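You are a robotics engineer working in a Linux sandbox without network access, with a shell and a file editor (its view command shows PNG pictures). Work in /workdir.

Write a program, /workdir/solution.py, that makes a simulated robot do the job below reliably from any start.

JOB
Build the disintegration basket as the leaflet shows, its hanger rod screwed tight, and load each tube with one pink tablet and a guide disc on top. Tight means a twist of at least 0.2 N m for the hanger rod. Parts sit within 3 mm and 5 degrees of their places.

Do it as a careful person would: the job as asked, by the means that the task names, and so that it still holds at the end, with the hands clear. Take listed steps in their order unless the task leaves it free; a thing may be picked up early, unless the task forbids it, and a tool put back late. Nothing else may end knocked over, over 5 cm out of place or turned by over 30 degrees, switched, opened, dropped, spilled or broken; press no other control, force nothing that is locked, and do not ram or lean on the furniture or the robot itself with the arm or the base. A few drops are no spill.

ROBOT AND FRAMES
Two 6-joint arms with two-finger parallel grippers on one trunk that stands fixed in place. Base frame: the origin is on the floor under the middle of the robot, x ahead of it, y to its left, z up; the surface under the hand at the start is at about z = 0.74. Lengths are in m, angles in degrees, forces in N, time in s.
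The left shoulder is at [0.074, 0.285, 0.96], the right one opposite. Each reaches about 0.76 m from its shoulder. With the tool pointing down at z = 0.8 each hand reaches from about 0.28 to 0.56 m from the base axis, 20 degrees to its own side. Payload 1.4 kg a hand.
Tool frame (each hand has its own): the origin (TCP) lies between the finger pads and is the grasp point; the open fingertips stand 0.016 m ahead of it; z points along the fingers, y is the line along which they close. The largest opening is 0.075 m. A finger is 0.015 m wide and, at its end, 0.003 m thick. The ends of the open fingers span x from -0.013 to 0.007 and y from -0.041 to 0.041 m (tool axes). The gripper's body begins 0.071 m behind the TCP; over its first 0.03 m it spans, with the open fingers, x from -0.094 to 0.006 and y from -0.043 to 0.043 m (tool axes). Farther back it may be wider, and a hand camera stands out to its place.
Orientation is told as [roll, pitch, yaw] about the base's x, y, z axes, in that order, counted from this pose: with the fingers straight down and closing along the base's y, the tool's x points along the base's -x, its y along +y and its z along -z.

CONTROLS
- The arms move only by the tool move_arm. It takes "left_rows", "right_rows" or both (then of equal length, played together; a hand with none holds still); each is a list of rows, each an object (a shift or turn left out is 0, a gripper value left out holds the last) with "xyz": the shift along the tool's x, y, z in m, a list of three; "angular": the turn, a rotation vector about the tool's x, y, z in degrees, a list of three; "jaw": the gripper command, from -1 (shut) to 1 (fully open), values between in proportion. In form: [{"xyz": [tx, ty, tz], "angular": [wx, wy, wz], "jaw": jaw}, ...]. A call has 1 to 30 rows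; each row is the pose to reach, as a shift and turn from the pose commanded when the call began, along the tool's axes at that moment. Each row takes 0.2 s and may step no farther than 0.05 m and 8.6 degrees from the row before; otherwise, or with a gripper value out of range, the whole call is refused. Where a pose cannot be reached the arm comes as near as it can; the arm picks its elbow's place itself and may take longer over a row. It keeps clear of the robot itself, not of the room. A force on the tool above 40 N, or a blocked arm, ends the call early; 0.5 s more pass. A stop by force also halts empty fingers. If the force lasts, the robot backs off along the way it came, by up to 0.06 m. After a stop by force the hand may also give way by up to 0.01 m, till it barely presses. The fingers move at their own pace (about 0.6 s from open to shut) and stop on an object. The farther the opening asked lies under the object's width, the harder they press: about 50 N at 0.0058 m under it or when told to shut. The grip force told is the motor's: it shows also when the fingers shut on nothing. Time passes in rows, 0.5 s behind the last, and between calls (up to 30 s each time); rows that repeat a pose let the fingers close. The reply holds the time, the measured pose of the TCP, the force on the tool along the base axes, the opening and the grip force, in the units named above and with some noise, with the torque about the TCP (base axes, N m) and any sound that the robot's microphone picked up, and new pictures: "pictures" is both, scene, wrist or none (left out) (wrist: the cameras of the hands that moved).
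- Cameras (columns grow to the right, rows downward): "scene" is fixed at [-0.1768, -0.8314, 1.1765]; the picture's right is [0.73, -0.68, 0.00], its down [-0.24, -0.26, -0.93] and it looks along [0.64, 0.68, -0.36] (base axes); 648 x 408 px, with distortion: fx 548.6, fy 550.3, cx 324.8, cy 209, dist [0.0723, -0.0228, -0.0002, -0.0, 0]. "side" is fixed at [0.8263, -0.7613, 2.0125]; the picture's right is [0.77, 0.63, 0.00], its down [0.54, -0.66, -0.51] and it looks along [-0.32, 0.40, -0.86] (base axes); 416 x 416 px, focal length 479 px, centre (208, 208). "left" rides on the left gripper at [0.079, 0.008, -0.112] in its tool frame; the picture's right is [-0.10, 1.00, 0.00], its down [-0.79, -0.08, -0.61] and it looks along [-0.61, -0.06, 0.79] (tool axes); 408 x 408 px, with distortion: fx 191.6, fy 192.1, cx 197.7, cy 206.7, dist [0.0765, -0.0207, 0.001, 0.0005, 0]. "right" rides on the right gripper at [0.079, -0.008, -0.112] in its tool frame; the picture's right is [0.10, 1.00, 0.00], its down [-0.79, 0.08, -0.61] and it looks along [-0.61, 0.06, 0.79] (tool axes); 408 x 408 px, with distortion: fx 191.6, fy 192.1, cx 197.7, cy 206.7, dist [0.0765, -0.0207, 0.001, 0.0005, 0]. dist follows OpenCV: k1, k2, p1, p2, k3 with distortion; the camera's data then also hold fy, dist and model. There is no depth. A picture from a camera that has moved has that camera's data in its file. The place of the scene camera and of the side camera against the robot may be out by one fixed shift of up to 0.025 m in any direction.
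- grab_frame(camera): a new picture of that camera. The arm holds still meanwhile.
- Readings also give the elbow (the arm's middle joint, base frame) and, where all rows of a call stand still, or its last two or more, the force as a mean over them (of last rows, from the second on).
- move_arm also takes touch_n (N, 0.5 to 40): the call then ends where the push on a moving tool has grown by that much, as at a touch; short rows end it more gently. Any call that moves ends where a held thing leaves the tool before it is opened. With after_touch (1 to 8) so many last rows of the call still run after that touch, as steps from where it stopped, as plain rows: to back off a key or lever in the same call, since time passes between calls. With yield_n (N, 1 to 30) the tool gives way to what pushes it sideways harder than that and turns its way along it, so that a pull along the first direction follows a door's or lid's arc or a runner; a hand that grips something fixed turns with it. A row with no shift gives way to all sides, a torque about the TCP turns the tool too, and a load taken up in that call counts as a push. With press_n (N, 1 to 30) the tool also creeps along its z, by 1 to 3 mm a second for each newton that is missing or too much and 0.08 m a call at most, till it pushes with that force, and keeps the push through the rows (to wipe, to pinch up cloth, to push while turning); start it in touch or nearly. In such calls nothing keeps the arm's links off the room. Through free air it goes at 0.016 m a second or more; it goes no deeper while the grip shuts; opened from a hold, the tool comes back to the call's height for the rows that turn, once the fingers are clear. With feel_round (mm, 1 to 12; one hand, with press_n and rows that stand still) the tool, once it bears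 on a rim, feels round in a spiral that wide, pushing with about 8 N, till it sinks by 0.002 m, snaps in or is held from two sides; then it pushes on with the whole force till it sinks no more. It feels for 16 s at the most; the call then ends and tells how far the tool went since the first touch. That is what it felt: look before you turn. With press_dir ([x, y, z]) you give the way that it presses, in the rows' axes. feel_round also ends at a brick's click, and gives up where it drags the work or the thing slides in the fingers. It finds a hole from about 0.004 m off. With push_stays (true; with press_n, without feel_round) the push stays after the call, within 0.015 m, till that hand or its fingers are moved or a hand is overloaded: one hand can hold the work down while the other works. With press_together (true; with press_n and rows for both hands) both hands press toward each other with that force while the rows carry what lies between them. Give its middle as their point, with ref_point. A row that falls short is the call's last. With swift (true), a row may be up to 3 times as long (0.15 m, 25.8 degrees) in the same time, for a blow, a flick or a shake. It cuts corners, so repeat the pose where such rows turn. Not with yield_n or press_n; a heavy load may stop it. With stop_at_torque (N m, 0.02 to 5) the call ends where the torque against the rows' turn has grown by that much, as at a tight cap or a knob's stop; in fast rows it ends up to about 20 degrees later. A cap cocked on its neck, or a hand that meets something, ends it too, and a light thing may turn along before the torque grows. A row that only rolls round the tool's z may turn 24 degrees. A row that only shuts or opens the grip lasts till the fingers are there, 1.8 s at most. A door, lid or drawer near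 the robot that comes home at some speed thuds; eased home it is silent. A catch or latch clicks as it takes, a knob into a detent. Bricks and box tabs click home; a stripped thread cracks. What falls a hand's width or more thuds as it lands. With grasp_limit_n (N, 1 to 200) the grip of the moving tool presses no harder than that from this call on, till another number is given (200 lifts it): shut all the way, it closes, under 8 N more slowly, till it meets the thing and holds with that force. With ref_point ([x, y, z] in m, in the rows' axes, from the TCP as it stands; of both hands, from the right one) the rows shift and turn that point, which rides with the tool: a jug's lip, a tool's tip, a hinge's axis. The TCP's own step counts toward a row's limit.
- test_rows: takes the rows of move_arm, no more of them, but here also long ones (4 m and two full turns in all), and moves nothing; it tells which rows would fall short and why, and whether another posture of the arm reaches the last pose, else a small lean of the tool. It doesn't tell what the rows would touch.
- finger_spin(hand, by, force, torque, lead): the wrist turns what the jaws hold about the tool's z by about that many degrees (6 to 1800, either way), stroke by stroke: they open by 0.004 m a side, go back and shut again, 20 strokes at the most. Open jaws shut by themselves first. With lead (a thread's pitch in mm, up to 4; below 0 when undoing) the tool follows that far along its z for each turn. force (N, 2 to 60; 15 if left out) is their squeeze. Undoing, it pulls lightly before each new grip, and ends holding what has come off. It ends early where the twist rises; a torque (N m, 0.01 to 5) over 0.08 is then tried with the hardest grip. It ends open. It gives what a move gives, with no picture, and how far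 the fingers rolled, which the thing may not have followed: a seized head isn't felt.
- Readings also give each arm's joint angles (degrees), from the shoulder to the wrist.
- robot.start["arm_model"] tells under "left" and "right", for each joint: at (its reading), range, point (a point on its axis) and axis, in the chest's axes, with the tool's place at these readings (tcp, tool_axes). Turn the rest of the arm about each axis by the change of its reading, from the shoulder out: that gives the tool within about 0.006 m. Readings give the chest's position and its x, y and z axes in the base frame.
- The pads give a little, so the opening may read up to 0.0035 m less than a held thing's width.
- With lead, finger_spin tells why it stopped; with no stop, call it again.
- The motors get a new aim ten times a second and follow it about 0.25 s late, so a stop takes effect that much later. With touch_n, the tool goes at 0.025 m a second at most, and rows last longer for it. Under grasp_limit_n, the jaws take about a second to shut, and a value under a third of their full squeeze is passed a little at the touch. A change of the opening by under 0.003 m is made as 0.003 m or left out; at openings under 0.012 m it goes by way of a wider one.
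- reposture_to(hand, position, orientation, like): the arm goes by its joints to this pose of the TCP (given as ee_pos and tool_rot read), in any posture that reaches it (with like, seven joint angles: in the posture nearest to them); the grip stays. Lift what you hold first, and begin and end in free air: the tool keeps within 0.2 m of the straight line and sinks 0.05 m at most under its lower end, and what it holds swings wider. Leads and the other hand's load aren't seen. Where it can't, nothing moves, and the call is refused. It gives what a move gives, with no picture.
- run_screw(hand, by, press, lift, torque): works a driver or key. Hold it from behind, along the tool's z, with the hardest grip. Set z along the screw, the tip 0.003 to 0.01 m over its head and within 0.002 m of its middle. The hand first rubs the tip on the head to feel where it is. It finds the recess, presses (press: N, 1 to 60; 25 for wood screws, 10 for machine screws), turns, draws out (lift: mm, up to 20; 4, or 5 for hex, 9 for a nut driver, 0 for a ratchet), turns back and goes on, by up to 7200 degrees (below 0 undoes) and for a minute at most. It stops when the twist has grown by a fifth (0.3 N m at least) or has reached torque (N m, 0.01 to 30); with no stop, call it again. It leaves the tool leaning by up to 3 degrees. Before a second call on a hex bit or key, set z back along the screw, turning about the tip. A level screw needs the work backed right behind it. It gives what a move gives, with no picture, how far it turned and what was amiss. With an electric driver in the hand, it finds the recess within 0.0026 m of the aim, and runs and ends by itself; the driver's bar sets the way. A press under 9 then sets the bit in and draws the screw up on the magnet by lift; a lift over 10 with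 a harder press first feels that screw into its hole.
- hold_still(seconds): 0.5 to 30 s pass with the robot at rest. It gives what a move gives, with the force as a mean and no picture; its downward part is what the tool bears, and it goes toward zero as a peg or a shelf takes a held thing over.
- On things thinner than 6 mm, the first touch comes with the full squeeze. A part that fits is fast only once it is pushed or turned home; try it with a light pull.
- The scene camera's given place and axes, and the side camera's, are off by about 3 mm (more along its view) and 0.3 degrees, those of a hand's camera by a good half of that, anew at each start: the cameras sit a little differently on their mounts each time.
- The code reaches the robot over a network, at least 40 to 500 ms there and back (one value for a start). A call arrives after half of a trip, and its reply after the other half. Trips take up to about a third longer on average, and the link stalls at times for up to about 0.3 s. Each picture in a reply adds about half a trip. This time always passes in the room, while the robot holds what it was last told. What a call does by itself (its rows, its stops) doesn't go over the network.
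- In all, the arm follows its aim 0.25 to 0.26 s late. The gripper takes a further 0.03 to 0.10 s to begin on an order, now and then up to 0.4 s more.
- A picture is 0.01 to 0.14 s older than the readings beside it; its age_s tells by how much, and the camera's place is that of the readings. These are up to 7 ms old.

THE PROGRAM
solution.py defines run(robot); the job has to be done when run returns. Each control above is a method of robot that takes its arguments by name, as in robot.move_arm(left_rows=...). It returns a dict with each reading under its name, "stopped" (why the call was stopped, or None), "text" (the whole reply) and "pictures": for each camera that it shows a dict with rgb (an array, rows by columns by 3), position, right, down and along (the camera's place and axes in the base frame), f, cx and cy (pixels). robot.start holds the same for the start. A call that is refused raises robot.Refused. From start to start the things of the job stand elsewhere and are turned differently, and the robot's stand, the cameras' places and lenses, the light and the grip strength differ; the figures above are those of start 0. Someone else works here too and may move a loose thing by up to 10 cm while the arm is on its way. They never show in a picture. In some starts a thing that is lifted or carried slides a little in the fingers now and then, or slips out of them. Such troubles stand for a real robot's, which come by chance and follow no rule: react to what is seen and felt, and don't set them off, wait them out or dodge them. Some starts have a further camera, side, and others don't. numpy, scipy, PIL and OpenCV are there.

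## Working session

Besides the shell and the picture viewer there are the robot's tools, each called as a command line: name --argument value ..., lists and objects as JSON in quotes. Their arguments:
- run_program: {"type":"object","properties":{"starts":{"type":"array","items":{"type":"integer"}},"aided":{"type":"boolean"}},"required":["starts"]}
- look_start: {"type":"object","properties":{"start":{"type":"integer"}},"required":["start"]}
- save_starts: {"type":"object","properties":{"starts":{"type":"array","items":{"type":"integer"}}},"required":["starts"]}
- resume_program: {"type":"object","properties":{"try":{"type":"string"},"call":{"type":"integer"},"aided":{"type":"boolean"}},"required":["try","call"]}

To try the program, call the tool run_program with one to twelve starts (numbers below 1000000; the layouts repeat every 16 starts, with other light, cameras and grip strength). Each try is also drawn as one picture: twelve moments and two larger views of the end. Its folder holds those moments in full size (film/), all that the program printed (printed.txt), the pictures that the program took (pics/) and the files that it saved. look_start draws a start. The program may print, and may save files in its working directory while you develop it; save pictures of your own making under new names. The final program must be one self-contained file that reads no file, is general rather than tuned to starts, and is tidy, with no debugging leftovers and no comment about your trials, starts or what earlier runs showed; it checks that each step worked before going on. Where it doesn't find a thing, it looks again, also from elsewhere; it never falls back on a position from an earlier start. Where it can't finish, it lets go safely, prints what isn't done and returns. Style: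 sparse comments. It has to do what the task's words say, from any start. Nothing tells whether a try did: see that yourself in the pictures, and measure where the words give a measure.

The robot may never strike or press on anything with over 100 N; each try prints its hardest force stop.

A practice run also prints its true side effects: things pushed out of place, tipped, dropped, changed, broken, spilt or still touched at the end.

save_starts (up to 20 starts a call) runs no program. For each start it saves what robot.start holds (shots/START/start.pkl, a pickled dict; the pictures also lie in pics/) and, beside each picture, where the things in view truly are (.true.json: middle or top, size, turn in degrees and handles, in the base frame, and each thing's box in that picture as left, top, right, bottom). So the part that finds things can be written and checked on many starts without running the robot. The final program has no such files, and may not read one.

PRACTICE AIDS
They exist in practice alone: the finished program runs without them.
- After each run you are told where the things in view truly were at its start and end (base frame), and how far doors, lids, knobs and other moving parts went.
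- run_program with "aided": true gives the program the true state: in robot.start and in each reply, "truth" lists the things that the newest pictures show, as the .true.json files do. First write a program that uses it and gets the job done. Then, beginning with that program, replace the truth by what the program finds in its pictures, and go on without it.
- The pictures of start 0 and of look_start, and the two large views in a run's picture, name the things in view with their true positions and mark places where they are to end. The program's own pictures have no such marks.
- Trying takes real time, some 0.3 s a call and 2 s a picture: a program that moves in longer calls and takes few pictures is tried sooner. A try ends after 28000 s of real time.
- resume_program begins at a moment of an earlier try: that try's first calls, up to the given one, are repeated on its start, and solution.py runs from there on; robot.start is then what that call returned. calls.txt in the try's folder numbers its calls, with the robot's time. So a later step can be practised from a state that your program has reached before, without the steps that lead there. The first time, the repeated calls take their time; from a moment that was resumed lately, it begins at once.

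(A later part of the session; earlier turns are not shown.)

```bash
cd /workdir; cat src/p1_base.py src/p3_arm.py
```

```text
"""Builds the disintegration basket and loads its tubes, guided by the two hand cameras.

Poses are 4x4 matrices in the base frame, lengths in metres, angles in radians.
"""
import copy
import itertools
from contextlib import suppress
from functools import cached_property
from types import SimpleNamespace

import cv2
import numpy as np
from scipy import ndimage
from scipy.optimize import least_squares
from scipy.spatial.transform import Rotation

DEG = np.pi / 180
MM = 1e-3
X, Y, Z = 0, 1, 2

TABLE = 0.74
PLATE_R, HOLE_RING = 48 * MM, 31 * MM
PLATE_Z = TABLE + 26 * MM
POCKET_DEPTH, RECESS_DEPTH = 6 * MM, 4.5 * MM
TUBE_R, TUBE_LEN = 13 * MM, 77.5 * MM
LID_THICK, HUB_R, HUB_HEIGHT = 9 * MM, 12.3 * MM, 15 * MM
TABLET_R, TABLET_THICK = 6 * MM, 6 * MM
DISC_R, DISC_THICK = 10.35 * MM, 9.5 * MM
ROD_R, ROD_LEN, KNOB_R, KNOB_HEIGHT, BUTTON_HEIGHT = 6 * MM, 85 * MM, 13 * MM, 15.5 * MM, 18 * MM
HOLDER, DISC_RACK = (60 * MM, 60 * MM, 40 * MM), (270 * MM, 110 * MM, 6 * MM)
HOLDER_FLOOR, RAIL_OFFSET = 5 * MM, 30 * MM
LID_TOP = TUBE_LEN - POCKET_DEPTH - RECESS_DEPTH + LID_THICK
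HUB_TOP = LID_TOP + HUB_HEIGHT
HOLE_ANGLES = (90 + 60 * np.arange(6)) * DEG
HOLES = HOLE_RING * np.c_[np.cos(HOLE_ANGLES), np.sin(HOLE_ANGLES), np.zeros(6)]
BORES = np.array([[0, 0, 4.75], [6, 0, 4.75], [0, 6, 4.75], [-6, 0, 4.75], [0, -6, 4.75]]) * MM


class Setback(Exception):
    """A step did not work out; it may be tried again."""


# ---------------------------------------------------------------- geometry

def rot(axis, angle):
    i, j = (axis + 1) % 3, (axis + 2) % 3
    T = np.tile(np.eye(4), np.shape(angle) + (1, 1))
    T[..., i, i] = T[..., j, j] = np.cos(angle)
    T[..., j, i] = np.sin(angle)
    T[..., i, j] = -np.sin(angle)
    return T


def at(p):
    T = np.tile(np.eye(4), np.shape(p)[:-1] + (1, 1))
    T[..., :3, 3] = p
    return T


def shift(x=0., y=0., z=0.):
    return at(np.stack(np.broadcast_arrays(x, y, z), -1))


def twist(v):
    """Pose from a shift and a rotation vector."""
    v = np.asarray(v, float)
    T = at(v[..., :3])
    T[..., :3, :3] = Rotation.from_rotvec(v[..., 3:]).as_matrix()
    return T


def untwist(T):
    return np.concatenate([T[..., :3, 3], Rotation.from_matrix(T[..., :3, :3]).as_rotvec()], -1)


def carry(T, points):
    return points @ np.swapaxes(T[..., :3, :3], -1, -2) + T[..., None, :3, 3]


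def norm(v):
    return np.linalg.norm(v, axis=-1)


def unit(v):
    return v / norm(v)[..., None]


def wrap(angle, period=2 * np.pi):
    return (angle + period / 2) % period - period / 2


def bearing(v):
    return np.arctan2(v[..., 1], v[..., 0])


def is_upright(pose):
    return abs(pose[2, 2]) > 0.9


def grid(*axes):
    return [a.ravel() for a in np.meshgrid(*axes, indexing='ij')]


inv = np.linalg.inv
DOWN = np.diag([-1., 1., -1., 1.])


def facing(yaw, lean):
    """Tool orientation with the fingers leaning from straight down toward the direction yaw."""
    return rot(Z, yaw) @ rot(Y, -lean) @ DOWN


# ---------------------------------------------------------------- the arms

UPPER_ARM, FOREARM, ELBOW_BEND, WRIST = 0.264, 0.2523, 0.24, 0.0742
WRIST_TO_TCP = np.array([0.044, 0, 0.1664])
JOINT_LOW = np.array([-148, -88, 2, -88, -88, -118]) * DEG
JOINT_HIGH = np.array([148, 118, 175, 88, 88, 118]) * DEG
MAX_OPENING = 75 * MM
CAMERA_MOUNT = {
    'left': shift(0.079, 0.0078, -0.113) @ rot(Z, 95.59 * DEG) @ rot(X, -37.74 * DEG),
    'right': shift(0.0793, -0.0082, -0.1116) @ rot(Z, 84.41 * DEG) @ rot(X, -37.72 * DEG)}


def link_frames(q):
    q = np.moveaxis(q, -1, 0)
    elbow = rot(Z, q[0]) @ shift(x=0.02) @ rot(Y, q[1]) @ shift(z=UPPER_ARM)
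    forearm = elbow @ rot(Y, q[2] - ELBOW_BEND) @ shift(z=FOREARM)
    wrist = forearm @ rot(Y, q[3] + ELBOW_BEND) @ shift(z=WRIST)
    return elbow, forearm, wrist, wrist @ rot(X, q[4]) @ rot(Z, q[5]) @ at(WRIST_TO_TCP)


def forward(q):
    """Tool poses in the frame of the arm's root."""
    return link_frames(q)[-1]


def inverse(T, stretch=0.):
    """Joint angles for tool poses; NaN where the arm is too short by more than stretch."""
    w = T[..., :3, 3] - T[..., :3, :3] @ WRIST_TO_TCP
    swing = bearing(w)
    M = rot(Z, -swing) @ T
    dip = np.arctan2(M[..., 0, 2], M[..., 2, 2]) % (2 * np.pi)
    N = rot(Y, -dip) @ M
    r = norm(w[..., :2]) - 0.02 - WRIST * np.sin(dip)
    z = w[..., 2] - WRIST * np.cos(dip)
    reach = np.hypot(r, z)
    reach -= np.clip(reach - 0.999 * (UPPER_ARM + FOREARM), 0, stretch)
    c = (reach ** 2 - UPPER_ARM ** 2 - FOREARM ** 2) / (2 * UPPER_ARM * FOREARM)
    bend = np.arccos(np.where(abs(c) <= 1, c, np.nan))
    shoulder = np.arctan2(r, z) - np.arctan2(FOREARM * np.sin(bend), UPPER_ARM + FOREARM * np.cos(bend))
    elbow = bend + ELBOW_BEND
    return np.stack([swing, shoulder, elbow, dip - shoulder - elbow,
                     np.arctan2(-N[..., 1, 2], N[..., 2, 2]), np.arctan2(-N[..., 0, 1], N[..., 0, 0])], -1)


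def sag(q):
    """How far the shoulder and the wrist give under the arm's own weight."""
    dip = q[..., 1:4].sum(-1)
    out = np.zeros(np.shape(q))
    out[..., 1] = (0.2 + 0.35 * np.sin(q[..., 1])) * DEG
    out[..., 3] = 0.55 * np.sin(dip) * DEG
    out[..., 4] = 0.34 * np.cos(dip) * np.sin(q[..., 4]) * DEG
    return out


def finger_points():
    """Surface points of one finger; y counts outward from its pad."""
    points = []
    for z in (15, 12.5, 10, 6, 2, -3, -9, -16, -25, -36, -50, -64, -78):
        back = np.interp(z, (-50, -14, 10, 15), (-94, -38, -13, -7))
        thick = np.interp(z, (-55, -19, -10, 0, 15), (29, 10.3, 6.8, 4.7, 3))
        xs = np.linspace(back, 7, int((7.5 - back) / (5 if z > -5 else 11)) + 2)
        points += [(x, y, z) for x in xs for y in (0, thick)]
    return np.array(points + [(7, 0, z) for z in (-12, -20, -29, -33, -41, -45, -55, -60)]) * MM


def palm_balls():
    """Balls (x, y, z, radius) round the gripper's body and its camera."""
    balls = [(x, y, z, 12) for x in (-84, -64, -44, -24, -4) for y in (-36, -12, 12, 36) for z in (-80, -96)]
    balls += [(-44, 0, z, 34) for z in (-120, -145, -170)]
    balls += [(x, 0, -125, 9) for x in (0, 20, 40, 60)] + [(87, y, -122, 16) for y in (-8, 8)]
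    return np.array(balls, float) * MM


FINGER, PALM = finger_points(), palm_balls()
FINGERTIP = np.array([7, 0, 14.3]) * MM


def hand_balls(opening):
    finger = np.c_[FINGER + [0, opening / 2, 0], np.zeros(len(FINGER))]
    return np.vstack([finger, finger * [1, -1, 1, 1], PALM])


# ---------------------------------------------------------------- moving

RUN_UP = np.array([0.8, 0, 0, 0, 0.8, 0.8]) * DEG
SWING_PLAY = 0.3 * DEG
STIFFNESS = np.array([80, 80, 80, 40, 10, 10])
LEVERS = np.array([0.5, 0.55, 0.4, 0.25, 0.2, 0.05])
MOST_LEAD = np.repeat([16 * MM, 4 * DEG], 3)


def straight(start, end, step):
    """Poses along a straight line, without its start."""
    move = untwist(inv(start) @ end)
    count = int(max(norm(move[:3]) / step, norm(move[3:]) / (170 * DEG * step))) + 1
    return start @ twist(move * np.linspace(0, 1, count + 1)[1:, None])


def eased(joints, paces):
    """Rows along a path of joint angles, none longer than the pace at its place; the arm swings if that changes fast."""
    gone = np.r_[0, np.cumsum(norm(np.diff(joints, axis=0) * LEVERS))]
    paces = (paces + 0.4 * abs(gone[:, None] - gone)).min(1)
    time = np.r_[0, np.cumsum(2 * np.diff(gone) / (paces[1:] + paces[:-1]))]
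    ticks = np.linspace(0, time[-1], int(time[-1]) + 2)[1:]
    return np.transpose([np.interp(ticks, time, angles) for angles in joints.T])


class Arm:
    """An arm whose true joint angles are its readings plus offsets that the camera finds."""

    def __init__(self, robot, side):
        self.robot, self.side = robot, side
        self.outward = 1 if side == 'left' else -1
        self.told_root = np.array(robot.start['chest position']) + [0.06, 0.3 * self.outward, 0]
        self.root, self.offset, self.mount = at(self.told_root), np.zeros(6), CAMERA_MOUNT[side]
        self.reading, self.slack = np.zeros(6), 0.
        self.take(robot.start)
        self.aim, self.lead, self.aim_in_doubt = self.reading, np.zeros(6), False
        self.hold, self.held = None, None
        self.bench_colour = np.ones(3, np.float32)

    def take(self, reply):
        self.reply = reply
        roll, pitch, yaw = np.array(reply[self.side + '_tool_rot']) * DEG
        read = at(reply[self.side + '_ee_pos'] - self.told_root) @ rot(Z, yaw) @ rot(Y, pitch) @ rot(X, roll) @ DOWN
        before, self.reading = self.reading, inverse(read)
        if np.isnan(self.reading).any():
            self.reading[1:4] = np.array(reply[self.side + '_joint angles'])[[1, 3, 4]] * DEG
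        self.slack = np.clip(self.slack + self.reading[0] - before[0], 0, SWING_PLAY)
        self.opening = reply[self.side + '_width']

    def to_true(self, reading):
        return reading + self.offset + sag(reading)

    def to_reading(self, q):
        return q - self.offset - sag(q - self.offset)

    @property
    def joints(self):
        return self.to_true(self.reading) - [self.slack, 0, 0, 0, 0, 0]

    @property
    def tool(self):
        return self.pose(self.joints)

    @property
    def lowest(self):
        """The height of the fingertips."""
        return carry(self.tool, hand_balls(self.opening)[:2 * len(FINGER), :3])[:, 2].min()

    def pose(self, q):
        return self.root @ forward(q)

    def solve(self, T, margin=3 * DEG, stretch=0.):
        """True joint angles for tool poses, NaN where out of reach."""
        q = inverse(inv(self.root) @ T, stretch)
        read = self.to_reading(q)
        fine = ((read > JOINT_LOW + margin) & (read < JOINT_HIGH - margin)).all(-1) & (read[..., 2] > ELBOW_BEND + margin)
        return np.where(fine[..., None], q, np.nan)

    def reaches(self, T, margin=3 * DEG):
        return ~np.isnan(self.solve(T, margin)[..., 0])

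    def station(self, swing, radius, height, lean):
        """The joint angles that hold the hand at this radius from the arm's root, swung inward by so many degrees."""
        foot = at(self.root[:3, 3] * [1, 1, 0]) @ rot(Z, -self.outward * swing * DEG)
        return self.solve(foot @ shift(radius, 0, height) @ facing(0, lean * DEG))

    def play(self, aims, opening=None, pace=0.04, look=False, **options):
        """Runs through joint aims, at least one row each. A stop is left in self.stopped."""
        path = [self.aim]
        for q in aims:
            fine = forward(np.linspace(path[-1], q, 13))
            steps = untwist(inv(fine[:-1]) @ fine[1:])
            length = max(12 * norm(steps[:, :3]).max(), 12 * norm(steps[:, 3:]).max() / (190 * DEG), norm((q - path[-1]) * LEVERS) / 2)
            count = int(length / pace) + 1
            path += list(np.linspace(path[-1], q, count + 1)[1:])
        jaw = {} if opening is None else {'jaw': float(np.clip(2 * opening / MAX_OPENING - 1, -1, 1))}
        for first in range(1, len(path), 20):
            part = np.array(path[first:first + 20])
            moves = untwist(inv(forward(self.aim)) @ forward(part))
            rows = [{'xyz': m[:3].tolist(), 'angular': (m[3:] / DEG).tolist(), **jaw} for m in moves]
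            if look and first + 20 >= len(path):
                options['pictures'] = 'wrist'
            self.take(self.robot.move_arm(**{self.side + '_rows': rows}, **options))
            self.stopped = self.reply['stopped'] or next((key for key in self.reply if 'out of reach' in key), None)
            self.aim = self.reading if self.stopped else part[-1]
            if self.stopped:
                self.aim_in_doubt = True
                break

    def look(self):
        pictures = self.reply.get('pictures') or {}
        if self.side not in pictures:
            pictures = self.robot.grab_frame(camera=self.side)['pictures']
        return View(self, pictures[self.side])

    def travel(self, waypoints, **options):
        """Goes through true joint angles. The joints that bear no weight end from one side, so that their play lies alike."""
        *aims, goal = self.to_reading(np.array(waypoints))
        ending = [goal + RUN_UP] * 2 + [goal + RUN_UP / 2, goal, goal]
        self.play(aims + ending, **options)
        miss = untwist(inv(forward(goal)) @ forward(self.reading))
        if (norm(miss[:3]) > 12 * MM or norm(miss[3:]) > 2.5 * DEG) and not self.stopped:
            if self.aim_in_doubt:
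                self.aim = self.reading
            self.play(ending, **options)
        self.aim_in_doubt = bool(self.stopped)
        self.slack = 0.
        self.take_lead()

    def take_lead(self):
        """Aims ahead from now on by what the hand now falls short."""
        self.lead = -self.miss(self.pose(self.to_true(self.aim)))
        self.lead[3:] *= norm(self.lead[3:]) > 0.7 * DEG

    @property
    def load(self):
        """Balls round what the hand holds, in the tool's frame."""
        return np.pad(carry(self.hold, self.held.kind.balls[:, :3]), ((0, 0), (0, 1))) if self.held else np.zeros((0, 4))

    def foot(self, tool):
        """The foot of what the hand holds, or else the TCP, for a tool pose."""
        return (tool @ self.hold @ shift(z=self.held.kind.bottom) if self.held else tool)[..., :3, 3]

    def miss(self, tool):
        """How far the foot is shifted, and the hand turned, from where this tool pose has them."""
        return np.r_[self.foot(self.tool) - self.foot(tool), untwist(self.tool @ inv(tool))[3:]]

    def glide(self, tools, pace=0.012, **options):
        """Goes straight through near poses, aiming ahead by what friction and load held back in the last free moves."""
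        feet = self.foot(tools)
        ends = [self.pose(self.to_true(self.aim)), *(at(feet) @ twist(self.lead) @ at(-feet) @ tools)]
        line = np.vstack([straight(a, b, 0.85 * pace) for a, b in zip(ends, ends[1:])])
        path = self.to_reading(self.solve(line, -2 * DEG, 15 * MM))
        if np.isnan(path).any():
            raise Setback('out of reach')
        self.play([*path, path[-1]], pace=pace, **options)
        print('   glide', self.miss(tools[-1]) / ([MM] * 3 + [DEG] * 3), 'lead', self.lead / ([MM] * 3 + [DEG] * 3), round(self.slack / DEG, 2), self.reply[self.side + '_wrist_force'], self.stopped or '')  #D

    def push(self, *tools):
        """A short move that may be in touch with something."""
        self.glide(np.array(tools))
        self.check()

    def check(self):
        if self.stopped:
            raise Setback(f'the {self.side} arm was stopped: {self.stopped}')

    def creep(self, *tools):
        """A short move through free air, which teaches how far to aim ahead."""
        self.push(*tools)
        miss = self.miss(tools[-1])
        swing = np.cross([0, 0, 1], self.tool[:3, 3] - self.root[:3, 3])
        aside = miss[:3] @ unit(swing)
        play = (SWING_PLAY * (aside < 0) - self.slack) * (abs(aside) > 0.4 * MM)
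        step = np.r_[play * swing - miss[:3], -miss[3:] * (norm(miss[3:]) > 0.7 * DEG)]
        self.lead = np.clip(self.lead + 0.75 * step, -MOST_LEAD, MOST_LEAD)

    def settle(self, tool, within=0.6 * MM, tries=8, height_within=2 * MM):
        """Comes down to a pose again and again until it is met; friction then acts as in the descent that follows."""
        for _ in range(tries):
            miss = self.miss(tool)
            if norm(miss[:2]) < within and abs(miss[2]) < height_within:
                return
            self.creep(*shift(z=np.array([11, 7, 4, 2, 0.8, 0]) * MM) @ tool)

    def pressing(self, depth):
        """The shift of the aim that makes the soft joints press straight down."""
        q = self.joints
        motion = (self.foot(self.pose(q + 1e-5 * np.eye(6))) - self.foot(self.pose(q))) * 1e5
        give = motion.T @ (motion[:, 2] / STIFFNESS)
        return at(-depth * give / give[2])

    def sink(self, tool, depths, most):
        """Goes down under a pose by steps, until it is held up by more than most; it then presses and does not slide."""
        held_up = 0.
        for step, depth in zip(np.diff(depths, prepend=0), depths):
            held_up = (held_up + min(step, 3 * MM)) * (held_up > 1.2 * MM)
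            self.push(self.pressing(held_up) @ shift(z=held_up - depth) @ tool)
            held_up = self.miss(tool)[2] + depth
            if held_up > most:
                break

    def stir(self, tool, radii):
        """Circles round a pose, an eighth of a turn for each radius, and ends in the middle."""
        self.push(*[rot(Z, k * 45 * DEG) @ shift(radius) @ rot(Z, -k * 45 * DEG) @ tool for k, radius in enumerate(radii)], tool)

    def descend(self, tool, heights):
        for height in heights:
            self.creep(shift(z=height) @ tool)

    def rise(self, height):
        self.push(shift(z=height + 4 * MM) @ self.tool)

    def jaws(self, opening, rows=3, **options):
        self.play([self.aim] * rows, opening, **options)
```

```bash
cd /workdir; cat src/p8_hand.py src/dev.py src/z_run.py src/x_disc.py build.py sub.py
```

```text
# ---------------------------------------------------------------- taking and setting down

GAPE, RAKE_GAP = 10 * MM, 10 * MM
PECKS = [radius * MM * np.array([np.cos(2.4 * k), np.sin(2.4 * k), 0]) for k, radius in enumerate([0, 0, *np.linspace(1, 3, 14)])]


def turned_like(pose, model):
    """The pose, spun about its own z to lie as near as it can to the model."""
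    return pose @ rot(Z, bearing((inv(pose) @ model)[:3, 0]))


class Hands(Workplace):
    def is_hidden(self, thing, place, view):
        return thing.kind in (TABLET, DISC) and sight_room(self.solids(thing), place, view.eye - place) < 0.3 * thing.kind.width

    def sight(self, thing, view):
        """Measures a resting thing anew. The size of a small thing tells its distance badly, so it is taken
        to lie on its line of sight, as near as can be to where it was."""
        kind = thing.kind
        if self.is_hidden(thing, thing.place, view):
            print('  sight hidden')  #D
            return
        spin = 4 if kind is LID or not is_upright(thing.pose) else 0.01
        fit = Fit([view], kind.shape, thing.pose, slack_about(inv(thing.pose) @ at(thing.place), slack(3, 1.5, 0.3, spin)), (6, 4, 3, 2, 1.5))
        ray, moved = unit(fit.place - view.eye), fit.place - thing.place
        across = max(1.3 * MM, norm(np.cross(ray, moved)))
        weights = ray / np.array([across, across, 1.2 * MM]) ** 2
        back = (weights @ moved) / (weights @ ray) * (kind is not LID)
        print('  sight', kind.name, round(fit.quality, 2), fit.count, (moved - back * ray) * 1e3, round(back * 1e3, 1))  #D
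        if fit.quality > (0.2 if kind is ROD else 0.3):
            thing.pose = at(-back * ray) @ fit.pose
        elif self.failures_of(kind, thing.place) % 2:
            self.loose.remove(thing)
            raise Setback(f'the {kind.name} is not where it was')

    def pick(self, thing, leg):
        arm, kind = leg.arm, thing.kind
        deeper = (kind is DISC) * min(max(self.failures_of(kind, thing.place) - 1, 0), 2) * MM
        grasp = inv(thing.pose) @ shift(z=-deeper) @ leg.pick
        self.robot.tag = 'hover'  #D
        self.sight(thing, self.go(arm, arm.solve(shift(z=kind.lift) @ leg.pick), kind.width + GAPE, look=True))
        arm.descend(thing.pose @ grasp, (0.024, 0.014, 0.007))
        self.robot.tag = 'at'  #D
        self.sight(thing, arm.look())
        tool = thing.pose @ grasp
        arm.settle(shift(z=0.007) @ tool, MM, 3)
        arm.descend(tool, (0.004, 0.002))
        if kind is TABLET:
            arm.sink(tool, np.arange(0, 7, 2) * MM, 3.5 * MM)
        else:
            arm.creep(tool)
        if kind is DISC:
            arm.settle(tool, 1.2 * MM, 12, 0.7 * MM)
        print('  tips', (carry(arm.tool, FINGER)[:, 2].min() - thing.place[2] - kind.bottom) * 1e3, arm.miss(tool)[:3] * 1e3)  #D
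        arm.look()  #D
        arm.jaws(kind.shut, 6, grasp_limit_n=kind.squeeze)
        print('  width', arm.opening, arm.reply[arm.side + '_finger_force'])  #D
        hold = inv(arm.tool) @ thing.pose
        if not self.grips(arm, kind):
            arm.jaws(kind.width + GAPE)
            arm.rise(kind.lift)
            raise Setback(f'the {kind.name} was missed')
        self.loose.remove(thing)
        arm.held, arm.hold = thing, shift(y=-hold[1, 3]) @ hold
        arm.descend(tool, [h for h in (0.008, 0.016, 0.028, 0.04) if kind is ROD])
        arm.rise(kind.lift - (arm.tool - tool)[2, 3])

    def awkwardness(self, kind, pose, solids):
        """The cost of the best grip on a thing."""
        goal = Goal(kind, pose, solids, kind.lift, GAPE)
        return min((goal.table(arm)[0] + kind.grip_costs).min() for arm in self.arms)

    def plan_drag(self, thing, solids):
        """The arm, the pose of its shut fingers and the move that best bring a thing to where it can be gripped.
        A flat thing is drawn by its top, a lying tube is raked from behind."""
        kind, random = thing.kind, np.random.default_rng(len(self.failures))
        if is_upright(thing.pose):
            ways = [(way, [0, 0, kind.top]) for way in circle((0, 0, 0), 1, 16, 0)[0] if kind not in (TUBE, ROD)]
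        else:
            along = unit(thing.pose[:3, 2] * [1, 1, 0])
            ways = [(way, [0, 0, 4 * MM] - (behind + RAKE_GAP + 3 * MM) * way) for line, behind in ((along, TUBE_LEN / 2), (np.cross(along, [0, 0, 1]), TUBE_R))
                    for way in (line, -line)]
        yaw, lean, roll = random.uniform([-np.pi, 0, -np.pi], [np.pi, 60 * DEG, np.pi], (12000, 3)).T
        turns = facing(yaw, lean) @ rot(Z, roll)
        tips = carry(turns, hand_balls(0)[hand_balls(0)[:, 2] > 14 * MM, :3])
        turns = at(-tips[np.arange(len(tips)), tips[..., 2].argmin(1)]) @ turns
        options = []
        for (way, touch), arm in itertools.product(ways, self.arms):
            tools = at(thing.place + touch) @ turns
            tools = tools[arm.reaches(tools)][:500]
            costs = np.zeros(len(tools))
            for length in np.arange(0, 0.091, 0.015):
                pose, raised = at(length * way) @ thing.pose, at(length * way + [0, 0, 1.5 * MM])
                if length and (clearance(solids + BODY, raised @ thing.pose[None], kind.balls)[0] < MM or not self.on_bench(pose[:3, 3])):
                    break
                costs = np.maximum(costs, Goal(kind, pose, solids, 0.03, -kind.width).judge(arm, raised @ tools))
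                if not np.isfinite(costs).any():
                    break
                if length > 0.02:
                    options.append((costs.min() + 40 * length, arm, tools[costs.argmin()], length * way))
        best = (np.inf,)
        for cost, arm, tool, move in sorted(options, key=lambda option: option[0]):
            if cost + 3 < best[0]:
                farther = norm((thing.place + move - arm.root[:3, 3])[:2]) - norm((thing.place - arm.root[:3, 3])[:2])
                cost += min(self.awkwardness(kind, at(move) @ thing.pose, solids), 40 + 200 * farther)
                best = min(best, (cost, arm, tool, move), key=lambda option: option[0])
        print('DRAG', kind.name, thing.place * 1e3, len(options), best[0], best[1:] and (best[1].side, best[3] * 1e3, best[1].solve(best[2]) / DEG, round(np.arccos(-best[2][2, 2]) / DEG)))  #D
        return best[1:]

    def drag(self, thing, arm, tool, move):
        before, length = thing.place, norm(move) + RAKE_GAP * (not is_upright(thing.pose))
        self.robot.tag = 'drag'  #D
        self.sight(thing, self.go(arm, arm.solve(shift(z=0.03) @ tool), 0, look=True))
        tool = at((thing.place - before) * [1, 1, 0]) @ tool
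        arm.descend(tool, (0.02, 0.014, 0.01))
        arm.settle(shift(z=0.009) @ tool, MM, 3)
        arm.sink(shift(z=0.009) @ tool, np.arange(2, 14 if is_upright(thing.pose) else 10, 2) * MM, 2.5 * MM)
        print('  down', arm.miss(tool)[:3] * 1e3); arm.look()  #D
        press, high = (arm.pressing(3 * MM), arm.miss(tool)[2]) if is_upright(thing.pose) else (np.eye(4), 0)
        arm.push(*[at(way * unit(move)) @ shift(z=high * max(1 - way / 0.015, 0)) @ press @ tool for way in np.arange(0, length + MM, 0.003)])
        print('  dragged', arm.miss(at(move) @ tool)[:3] * 1e3); arm.look()  #D
        thing.pose = at(move) @ thing.pose
        arm.rise(0.03)

    @staticmethod
    def grips(arm, kind):
        return max(kind.width - 4.5 * MM, kind.shut + 1.5 * MM) < arm.opening < kind.width + 2 * MM

    def see_load(self, arm, view):
        """Measures how the thing lies in the fingers, where it may have slid up or down, or turned."""
        kind, guess = arm.held.kind, view.tool @ arm.hold
        if not self.grips(arm, kind):
            raise Setback(f'the {kind.name} slipped out')
        if self.is_hidden(arm.held, guess[:3, 3], view):
            return
        pinch = view.tool @ shift(z=0.01)
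        level = at(pinch[:3, 3]) @ rot(Z, bearing(pinch[:3, 1]) - np.pi / 2)
        room = slack_about(inv(guess) @ level, [kind.depth_slack, 0.3 * MM, 1.2 * MM, 0.7 * DEG, 3 * DEG, 0.7 * DEG])
        if kind is DISC:
            pose, clearness = match_bores(view, guess, room)
            pose, seen = turned_like(pose, guess), clearness > 0.06
        else:
            fit = Fit([view], kind.shape, guess, room)
            if kind is not TABLET:
                slides = [level @ shift(z=rise * MM) @ rot(Y, turn * DEG) @ inv(level) @ guess
                          for rise in range(-24, 7, 3) for turn in (-7, 0, 7)]
                slid = max((Fit([view], kind.shape, slide, room) for slide in slides), key=lambda fit: fit.count)
                slid = Fit([view], kind.shape, slid.pose, room)
                print('  slid', fit.count, slid.count, (slid.pose - guess)[:3, 3] * 1e3, untwist(inv(view.tool) @ slid.pose @ inv(arm.hold))[3:] / DEG)  #D
                fit = slid if slid.count > 1.25 * fit.count + 5 else fit
            pose, seen = fit.pose, fit.count > 12
            clearness = fit.count, fit.quality  #D
        hold = inv(view.tool) @ pose
        print('  load', np.round(clearness, 2), (pose - guess)[:3, 3] * 1e3, untwist(hold @ inv(arm.hold))[3:] / DEG)  #D
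        if seen:
            arm.hold = hold

    def let_go(self, arm, gape, rise=0.035):
        thing = arm.held
        thing.pose = arm.tool @ arm.hold
        arm.jaws(thing.kind.width + gape, 4)
        arm.held = None
        arm.take_lead()
        arm.rise(rise)
        return thing

    def bring(self, leg):
        """Carries the held thing to high over its seat. Returns its pose in the seat, spun as the grip has it."""
        arm, end = leg.arm, leg.end
        pose = min(end.pose @ end.kind.turns, key=lambda turn: norm(untwist(inv(turn) @ leg.place @ arm.hold)[3:]))
        if end.kind is not LID:
            pose = turned_like(pose, leg.place @ arm.hold)
        self.robot.tag = 'gate'  #D
        self.go(arm, arm.solve(shift(z=end.rise) @ pose @ inv(arm.hold), 0), look=True)
        return pose

    def line_up(self, leg, pose, see_seat, over, within=0.8 * MM):
        """Looks and corrects until the held thing hangs so far over its seat. Returns the tool pose that puts it home."""
        arm = leg.arm
        for _ in range(5):
            view = arm.look()
            self.robot.tag = 'low'  #D
            self.see_load(arm, view)
            tool = see_seat(view) @ pose @ inv(arm.hold)
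            turned = norm(untwist(inv(leg.place) @ tool)[3:5]) > 5 * DEG
            if turned and leg.end.judge(arm, (pose @ inv(arm.hold))[None])[0] == np.inf:
                raise Setback(f'the {arm.held.kind.name} has turned in the fingers')
            miss = arm.miss(over @ tool)
            if norm(miss[:2]) < within and abs(miss[2]) < 2.5 * MM:
                break
            if miss[2] > 6 * MM:
                arm.descend(over @ tool, [h for h in (0.05, 0.02, 0.009, 0.004, 0) if h < miss[2] - 0.002])
            arm.settle(over @ tool, 0.75 * within)
        return tool

    def enter(self, leg, see_seat, entry, depth):
        """Lowers the held thing into a seat whose mouth it meets at this height over its place. Where it lands on the rim,
        which also tells how far it is from the camera, it is tried a little to one side. Returns the tool pose that puts it home."""
        arm, pose = leg.arm, self.bring(leg)
        for aside in PECKS:
            tool = self.line_up(leg, pose, see_seat, at(aside) @ shift(z=entry + 3.5 * MM))
            mouth, home = at(aside) @ shift(z=entry) @ tool, tool @ arm.hold
            level = arm.foot(mouth)[2]
            arm.sink(mouth, np.arange(MM, depth + 4 * MM, 2 * MM), 5 * MM)
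            print('  enter', aside * 1e3, arm.miss(mouth)[:3] * 1e3)  #D
            self.robot.tag = 'rim'  #D
            view = arm.look()
            self.see_load(arm, view)
            sunk = level - arm.foot(arm.tool)[2]
            print('  sunk', round(sunk * 1e3, 1))  #D
            if sunk > 0.6 * depth:
                return home @ inv(arm.hold)
            ray = view.eye - arm.foot(arm.tool)
            arm.hold = inv(arm.tool) @ at(ray / ray[2] * (sunk - np.clip(sunk, -MM, 1.3 * MM))) @ arm.tool @ arm.hold
            arm.creep(shift(z=14 * MM) @ mouth, shift(z=3.5 * MM) @ mouth)
        raise Setback(f'the {arm.held.kind.name} does not go in')


# ================================================================ development only
import pickle as _pickle, time as _time, traceback as _tb, io as _io, base64 as _b64, sys as _sys
np.set_printoptions(precision=2, suppress=True, linewidth=200)
_print = print
RESUME = None


class Halt(Exception):
    pass


def print(*a, **k):
    if 'file' in k: return _print(*a, **k)
    with open('dbg.txt', 'a') as f: _print(*a, file=f, **k)


class _P(_pickle.Pickler):
    def persistent_id(s, o):
        if isinstance(o, Logged): return 'robot'
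        if isinstance(o, dict) and 'stopped' in o and 'text' in o: return 'reply'
        if isinstance(o, (type, Kind)):
            return next((n for n, v in globals().items() if v is o and n != 'SimpleNamespace'), None)


def undump(data, robot):
    u = _pickle.Unpickler(_io.BytesIO(data))
    u.persistent_load = lambda n: robot if n == 'robot' else robot.start if n == 'reply' else globals()[n]
    return u.load()


class Logged:
    def __init__(s, robot, first=0):
        s._r = robot; s.start = robot.start; s.Refused = robot.Refused; s.log = [('start', {}, robot.start)]; s.tag = ''; s.first = first

    def __getattr__(s, name):
        def call(**kw):
            rep = getattr(s._r, name)(**kw)
            s.log.append((name, dict(kw, tag=s.tag), dict(rep)))
            return rep
        return call

    @property
    def n(s): return s.first + len(s.log) - 1

    setbacks = 0

    def setback(s):
        s.setbacks += 1
        if s.setbacks > 7: raise Halt

    def disc(s, arm):
        return [(round(t['centre'][0] * 1e3), round(t['centre'][1] * 1e3), round(t['centre'][2] * 1e3), t['tilt']) for t in arm.reply.get('truth', []) if 'disc' in t['name'] and t['centre'][2] > 0.83]

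    def dump(s, job):
        with open(f'st{s.n}.pkl', 'wb') as f: _P(f).dump(job)
        print('DUMP', s.n)

    def save(s, **extra):
        _pickle.dump(dict(log=s.log, first=s.first, **extra), open('log.pkl', 'wb'))


def main(job):
    job.work()
    job.finish()
    _print('undone', job.undone())


def run(robot):
    robot = Logged(robot, RESUME[0] if RESUME else 0)
    job = undump(_b64.b64decode(RESUME[1]), robot) if RESUME else Job(robot)
    try:
        main(job)
    except Halt:
        pass
    except Exception:
        _tb.print_exc(file=_sys.stdout)
    robot.dump(job)
    robot.save()


def run(robot):
    job = Job(robot)
    try:
        job.work()
    except (Setback, robot.Refused) as setback:
        print('Stopped:', setback)
    job.finish()
    print('Not done: ' + '; '.join(job.undone()) if job.undone() else 'The basket is built and loaded.')


def main(job):
    job.fitted[-1].pose = at(job.base[:3, 3] + [0, 0, HUB_TOP])
    job.work()
    _print('undone', job.undone())
import sys,glob,re,base64
# build.py final | dev [x_name] [run:call]
parts=sorted(glob.glob('src/p[0-9]*.py'))
final=sys.argv[1]=='final'
extra=['src/z_run.py'] if final else ['src/dev.py']+['src/'+a+'.py' for a in sys.argv[1:] if a.startswith('x_')]
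s=''.join(open(f).read() for f in parts+extra)
if final: s=''.join(l for l in s.splitlines(True) if not l.rstrip().endswith('#D'))
for a in sys.argv[1:]:
    if ':' in a:
        r,c=a.split(':');f=glob.glob(f'runs/{r}*/st{c}.pkl')[-1]
        s+=f'\nRESUME = ({c}, {base64.b64encode(open(f,"rb").read())!r})\n'
open('solution.py','w').write(s)
compile(s,'solution.py','exec')
def sub(f,a,b):
    f=f if '/' in f else __import__('glob').glob(f'/workdir/src/{f}*.py')[0]
    s=open(f).read();assert s.count(a)>=1,(f,a);open(f,'w').write(s.replace(a,b))
def between(f,a,b,new):
    f=f if '/' in f else __import__('glob').glob(f'/workdir/src/{f}*.py')[0]
    s=open(f).read();i=s.index(a);j=s.index(b,i) if b else len(s);open(f,'w').write(s[:i]+new+s[j:])
```

```bash
cd /workdir; cat src/p6_plan.py
```

```text
# ---------------------------------------------------------------- what stands on the bench

class Solid:
    """A box about its middle, or a cylinder along its z. One that does not bear only marks room to keep out of."""

    def __init__(self, pose, size, is_round=False, bears=True):
        self.pose, self.half, self.is_round, self.bears = pose, np.array(size) / 2, is_round, bears

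    def distance(self, points):
        local = abs((points - self.pose[:3, 3]) @ self.pose[:3, :3])
        x, y, z = local[..., 0] - self.half[0], local[..., 1] - self.half[1], local[..., 2] - self.half[2]
        if self.is_round:
            x, y = np.hypot(local[..., 0], local[..., 1]) - self.half[0], -1.
        outside = np.sqrt(np.maximum(x, 0) ** 2 + np.maximum(y, 0) ** 2 + np.maximum(z, 0) ** 2)
        return outside + np.minimum(np.maximum(np.maximum(x, y), z), 0)


def block(foot, length, width, height, bears=True):
    return Solid(foot @ shift(z=height / 2), (length, width, height), bears=bears)


def post(foot, radius, height):
    return Solid(foot @ shift(z=height / 2), (2 * radius, 2 * radius, height), True)


def clearance(solids, tools, balls, far=0.03):
    """For each tool pose, the smallest gap (up to far) between balls that ride on it and the bench or the solids."""
    points = carry(tools, balls[:, :3])
    gap = np.minimum((points[..., 2] - balls[:, 3]).min(-1) - TABLE, far)
    for group in np.array_split(np.argsort(balls[:, 2]), min(4, len(balls))):
        middle = balls[group, :3].mean(0)
        bound = (norm(balls[group, :3] - middle) + balls[group, 3]).max()
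        middles = carry(tools, middle[None])[..., 0, :]
        for solid in solids:
            near = solid.distance(middles) < bound + gap
            if near.any():
                gap[near] = np.minimum(gap[near], (solid.distance(points[near][:, group]) - balls[group, 3]).min(-1))
    return gap


def sight_room(solids, place, toward):
    """How widely the line of sight that leaves a place in some direction passes the solids."""
    line = place + unit(toward)[..., None, :] * np.arange(0.025, 0.09, 0.008)[:, None]
    return np.minimum.reduce([solid.distance(line).min(-1) for solid in solids])


def grip(lean, height, ahead=0., deep=9 * MM):
    """The tool in a thing's frame: the point (ahead, deep) of the fingers lies on the thing's axis at this height."""
    return shift(z=height) @ facing(0, lean * DEG) @ shift(-ahead, 0, -deep)


def tip_grip(lean, lowest):
    """A grip with the lowest corner of the fingers at a given height, and near the thing's axis."""
    beside = min(1.4 / np.tan(2 * max(lean, 1) * DEG), 7) * MM
    return shift(-beside, 0, lowest) @ grip(lean, 0, 7 * MM, 15 * MM)


class Kind:
    """A kind of part: its cylinders (radius, bottom, top), how it looks, and the grips that suit it, each with a cost.
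    The jaws close on it to shut at the least, so that a tablet on its edge is not crushed."""

    def __init__(self, name, parts, width, shape, grips, spins=24, reversible=True, lift=0.035, squeeze=25, shut=0.,
                 depth_slack=0.15 * MM):
        self.name, self.parts, self.width, self.shape = name, parts, width, shape
        self.lift, self.squeeze, self.shut, self.depth_slack = lift, squeeze, shut, depth_slack
        self.apart = 0.05 if not reversible else 0.85 * width
        self.bottom, self.top = min(low for _, low, _ in parts), max(high for _, _, high in parts)
        self.grips, self.grip_costs = map(np.array, zip(*grips))
        self.turns = rot(Z, np.arange(spins) * 2 * np.pi / spins)
        if reversible:
            self.turns = np.vstack([self.turns, rot(X, np.pi) @ self.turns])
        rings = [circle((0, 0, z), radius, 8 + 10 * (radius > 0.02), np.zeros(3))[0] for radius, low, high in parts
                 for z in np.linspace(low, high, int((high - low) / 0.02) + 2)]
        self.balls = np.pad(np.vstack(rings), ((0, 0), (0, 1)))

    def solids(self, pose):
        return [post(pose @ shift(z=low), radius, high - low) for radius, low, high in self.parts]


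LEANS = range(0, 61, 5)
TUBE = Kind('tube', [(TUBE_R, -TUBE_LEN / 2, TUBE_LEN / 2)], 2 * TUBE_R, tube_shape,
            [(grip(lean, TUBE_LEN / 2 - depth * MM), cost) for lean in range(-70, 76, 5)
             for depth, cost in ((2, 1.5), (12, 0), (26, 0.3)) if lean > 0 or lean % 10 == 0], spins=36)
LID = Kind('top plate', [(PLATE_R, -LID_THICK, 0), (HUB_R, 0, HUB_HEIGHT)], 2 * HUB_R, lid_shape,
           [(rot(Z, spin * DEG) @ tip_grip(lean, 2.5 * MM), 0) for lean in LEANS for spin in range(0, 60, 10)],
           spins=6, reversible=False, depth_slack=MM)
ROD = Kind('rod', [(ROD_R, -ROD_LEN, KNOB_HEIGHT + BUTTON_HEIGHT), (KNOB_R, 0, KNOB_HEIGHT)], 2 * KNOB_R, rod_shape,
           [(grip(lean, 9 * MM), 0) for lean in LEANS], spins=36, reversible=False, lift=0.05, squeeze=50)
TABLET = Kind('tablet', [(TABLET_R, -TABLET_THICK / 2, TABLET_THICK / 2)], 2 * TABLET_R, tablet_shape,
              [(tip_grip(lean, -1.7 * MM), 0) for lean in LEANS], spins=36, squeeze=20, shut=7.5 * MM)
DISC = Kind('disc', [(DISC_R, -DISC_THICK / 2, DISC_THICK / 2)], 2 * DISC_R, disc_shape,
            [(tip_grip(lean, 0.5 * MM), lean / 12) for lean in np.arange(0, 63, 2.5)], spins=72, squeeze=40, depth_slack=0.6 * MM)


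class Thing:
    def __init__(self, kind, pose, merit=1.):
        self.kind, self.pose, self.merit = kind, pose, merit
        self.in_lee = None  # whether the basket, once it stands, puts it out of easy reach

    @property
    def place(self):
        return self.pose[:3, 3]

    @property
    def solids(self):
        return self.kind.solids(self.pose)


def furniture(plan, base, things):
    """The stand, the racks, the leaflet and other blocks on the bench."""
    foot = base @ shift(z=TABLE - PLATE_Z)
    solids = [block(foot, 0.14, 0.14, 0.012), block(foot, 0.112, 0.112, 0.019), post(foot, PLATE_R, PLATE_Z - TABLE),
              post(base, 0.004, 0.016)]
    for pose, length, width in itertools.islice(plan.patches(plan.fuse(lambda view: np.float32(is_blue(view.colour)), TABLE + 0.008) > 0.5, 0.04), 1):
        solids += [block(pose, length, width, 0.008), block(pose, length - 0.045, width - 0.045, 0.015, False)]
    discs = [thing.place for thing in things if thing.kind is DISC]
    rack = find_disc_rack(plan, discs)
    if rack is not None:
        rail = RAIL_OFFSET * np.sign(sum(np.sign((disc - rack[:3, 3]) @ rack[:3, 1]) for disc in discs) + 0.5)
        solids += [block(rack, *DISC_RACK), block(rack @ shift(y=rail), DISC_RACK[0], 0.017, 0.014),
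                   block(rack @ shift(y=-rail), DISC_RACK[0], 0.012, 0.014)]
    leaflet = find_leaflet_foot(plan)
    if leaflet is not None:
        solids.append(block(leaflet @ rot(Y, 28 * DEG) @ shift(0.1, 0, -0.01), 0.2, 0.45, 0.32, False))
    places = plan.point(*np.indices(plan.shape), TABLE)
    dark = cv2.morphologyEx(np.uint8(plan.fuse('grey', TABLE + 0.004) < 0.76), cv2.MORPH_CLOSE, np.ones((7, 7))) > 0
    dark &= (np.minimum.reduce([solid.distance(places) for solid in solids]) > 0.03) & (abs(carry(inv(foot), places)[..., 0]) < 0.19)
    blocks = [block(pose, length, width, 0.1, False) for pose, length, width in plan.patches(dark, 0.04) if max(length, width) > 0.11]
    solids += [solid for solid in blocks if all(solid.distance(thing.place) > 0 for thing in things)]
    return solids


# ---------------------------------------------------------------- planning

BODY = [block(shift(-0.02), 0.32, 0.44, 1.4), block(shift(), 0.325, 0.87, 0.92),
        *(post(shift(0.06, y), 0.075, 1.01) for y in (-0.3, 0.3))]
FOREARM_BALLS = np.array([[0, 0, -z, 0.04] for z in (0, 0.05, 0.1)])


def stretch_cost(q):
    """High where the elbow is nearly straight, and the arm follows its aim badly."""
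    return (20 * DEG / (q[..., 2] - ELBOW_BEND)) ** 1.5


class Goal:
    """Where a thing is to be taken or let go; the hand comes straight down to it from rise above.
    After failures, other postures are preferred."""

    def __init__(self, kind, pose, solids, rise, gape, sight_cost=0, failures=0):
        self.kind, self.pose, self.solids, self.rise, self.gape = kind, pose, solids, rise, gape
        self.sight_cost = sight_cost
        self.whim, self.taste = min(2 * failures, 4), np.random.default_rng(failures).normal(0, 1.5, 6)
        self.tables = {}

    def judge(self, arm, tools):
        """The cost of each tool pose: infinite where it is out of reach or something is in the way."""
        costs = np.full(len(tools), np.inf)
        q, q_above = arm.solve(tools), arm.solve(shift(z=self.rise) @ tools)
        which = np.flatnonzero(~np.isnan(q + q_above).any(-1))
        hand = hand_balls(self.kind.width + self.gape)
        solids = self.solids + BODY
        which = which[clearance(solids + self.kind.solids(self.pose), tools[which], hand, 0.001) > 0.5 * MM]
        shut = hand_balls(max(self.kind.width + min(self.gape, -1.5 * MM), 0))
        which = which[clearance(self.solids, tools[which], shut, 0.001) > 0.5 * MM]
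        hand = np.vstack([hand, shut[shut[:, 0] == FINGERTIP[0]]])
        lifts = shift(z=np.r_[0.006, np.arange(0.025, self.rise + 0.015, 0.025)])
        gap = clearance(solids, lifts[:, None] @ tools[which], hand, 0.012).min(0)
        body_gap = clearance(solids, lifts[:, None] @ tools[which], PALM, 0.025).min(0)
        body_gap = np.minimum(body_gap, clearance(self.solids, arm.root @ link_frames(q[which])[1], FOREARM_BALLS))
        q, stretch = q[which], np.maximum(stretch_cost(q), stretch_cost(q_above))[which]
        eye = (tools[which] @ arm.mount)[:, :3, 3] - self.pose[:3, 3]
        cost = (0.008 / np.maximum(gap, 1e-4) + 0.02 / np.maximum(body_gap, 1e-4) + stretch
                + (abs(q[:, 4:]) / [1.3, 1.7]).sum(1) ** 2 + 2 * np.maximum(0.5 - unit(eye)[:, 2], 0) / 0.3)
        cost += self.sight_cost * np.clip(1.5 - 2.5 * sight_room(solids, self.pose[:3, 3], eye) / self.kind.width, 0, 1)
        cost += self.whim * np.cos(q @ self.taste) ** 2
        costs[which] = np.where((gap > 1 * MM) & (body_gap > 4 * MM), cost, np.inf)
        return costs

    def options(self, arm, grips):
        """For each grip, the lowest cost and the tool pose that has it."""
        tools = self.pose @ self.kind.turns[None] @ grips[:, None]
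        costs = self.judge(arm, tools.reshape(-1, 4, 4)).reshape(tools.shape[:2])
        return costs.min(1), tools[np.arange(len(grips)), costs.argmin(1)]

    def table(self, arm):
        if arm not in self.tables:
            self.tables[arm] = self.options(arm, self.kind.grips)
        return self.tables[arm]


def best_leg(arms, start, end):
    """The best way to carry a thing from one goal to another in one grip."""
    legs = []
    for arm in arms:
        (there, picks), (back, places) = start.table(arm), end.table(arm)
        costs = there + back + start.kind.grip_costs
        k = costs.argmin()
        legs.append(SimpleNamespace(cost=costs[k], arm=arm, pick=picks[k], place=places[k], end=end))
    return min(legs, key=lambda leg: leg.cost)


def first_leg(arms, start, end, rests):
    """The first leg of the cheapest journey, which may set the thing down once or twice to take it anew."""
    best = best_leg(arms, start, end)
    cost, stop_cost = best.cost, 6
    if cost > 14:
        firsts = [leg for leg in (best_leg(arms, start, rest) for rest in rests) if leg.cost < np.inf]
        lasts = [(best_leg(arms, rest, end).cost, rest) for rest in rests]
        for leg in firsts:
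            onward = min(last + (0 if rest is leg.end else stop_cost + best_leg(arms, leg.end, rest).cost)
                         for last, rest in lasts)
            if leg.cost + stop_cost + onward < cost:
                best, cost = leg, leg.cost + stop_cost + onward
    return best if cost < np.inf else None


def odd_leg(arms, start, rests, random):
    """The best leg to a rest among many grips that lie a little beside the usual ones, if there is any."""
    beside = random.uniform([-3 * MM, 0, -4.5 * MM, 0, -3 * DEG, 0], [3 * MM, 0, 0, 0, 3 * DEG, 0], (2500, 6))
    grips = rot(Z, random.uniform(0, 10 * DEG, len(beside))) @ random.choice(start.kind.grips, len(beside)) @ twist(beside)
    legs = []
    for arm in arms:
        there, picks = start.options(arm, grips)
        there += norm(beside[:, :3]) / MM
        best = np.argsort(there)[:20]
        for rest in rests:
            back, places = rest.options(arm, grips[best])
            legs += [SimpleNamespace(cost=there[k] + cost, arm=arm, pick=picks[k], place=place, end=rest)
                     for k, cost, place in zip(best, back, places) if there[k] + cost < np.inf]
    return min(legs, key=lambda leg: leg.cost, default=None)


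def free_spots(arms, solids, base, count=4):
    """Open places on the bench in easy reach of an arm."""
    u, v = grid(np.arange(-0.18, 0.1, 0.015), np.arange(-0.45, 0.45, 0.015))
    places = carry(base, np.c_[u, v, 0 * u + TABLE - PLATE_Z])
    room = np.minimum.reduce([solid.distance(places) for solid in solids + BODY])
    reach = np.array([norm((places - arm.root[:3, 3])[:, :2]) for arm in arms])
    merit = np.minimum(room, 0.08) - 0.4 * np.maximum(abs(reach - 0.38).min(0) - 0.05, 0) - 0.03 * reach.max(0)
    spots = []
    for k in np.argsort(-merit):
        if len(spots) < count and room[k] > 0.03 and all(norm(places[k] - spot) > 0.09 for spot in spots):
            spots.append(places[k])
    return spots


def rests_for(kind, spots, solids):
    """Ways to set a thing down for a new grip."""
    height = -kind.bottom
    poses = [at(spot) @ shift(z=height + drop) for spot in spots for drop in ((0, 0.009) if height < 0.006 else (0,))]
    if kind is TUBE:
        poses += [lying(spot + [0, 0, TUBE_R], turn * DEG) for spot in spots for turn in range(0, 180, 30)]
    return [Goal(kind, pose, solids, kind.lift, 0.01) for pose in poses
            if min(solid.distance(carry(pose, kind.balls[:, :3])).min() for solid in solids) > 0.012]
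```

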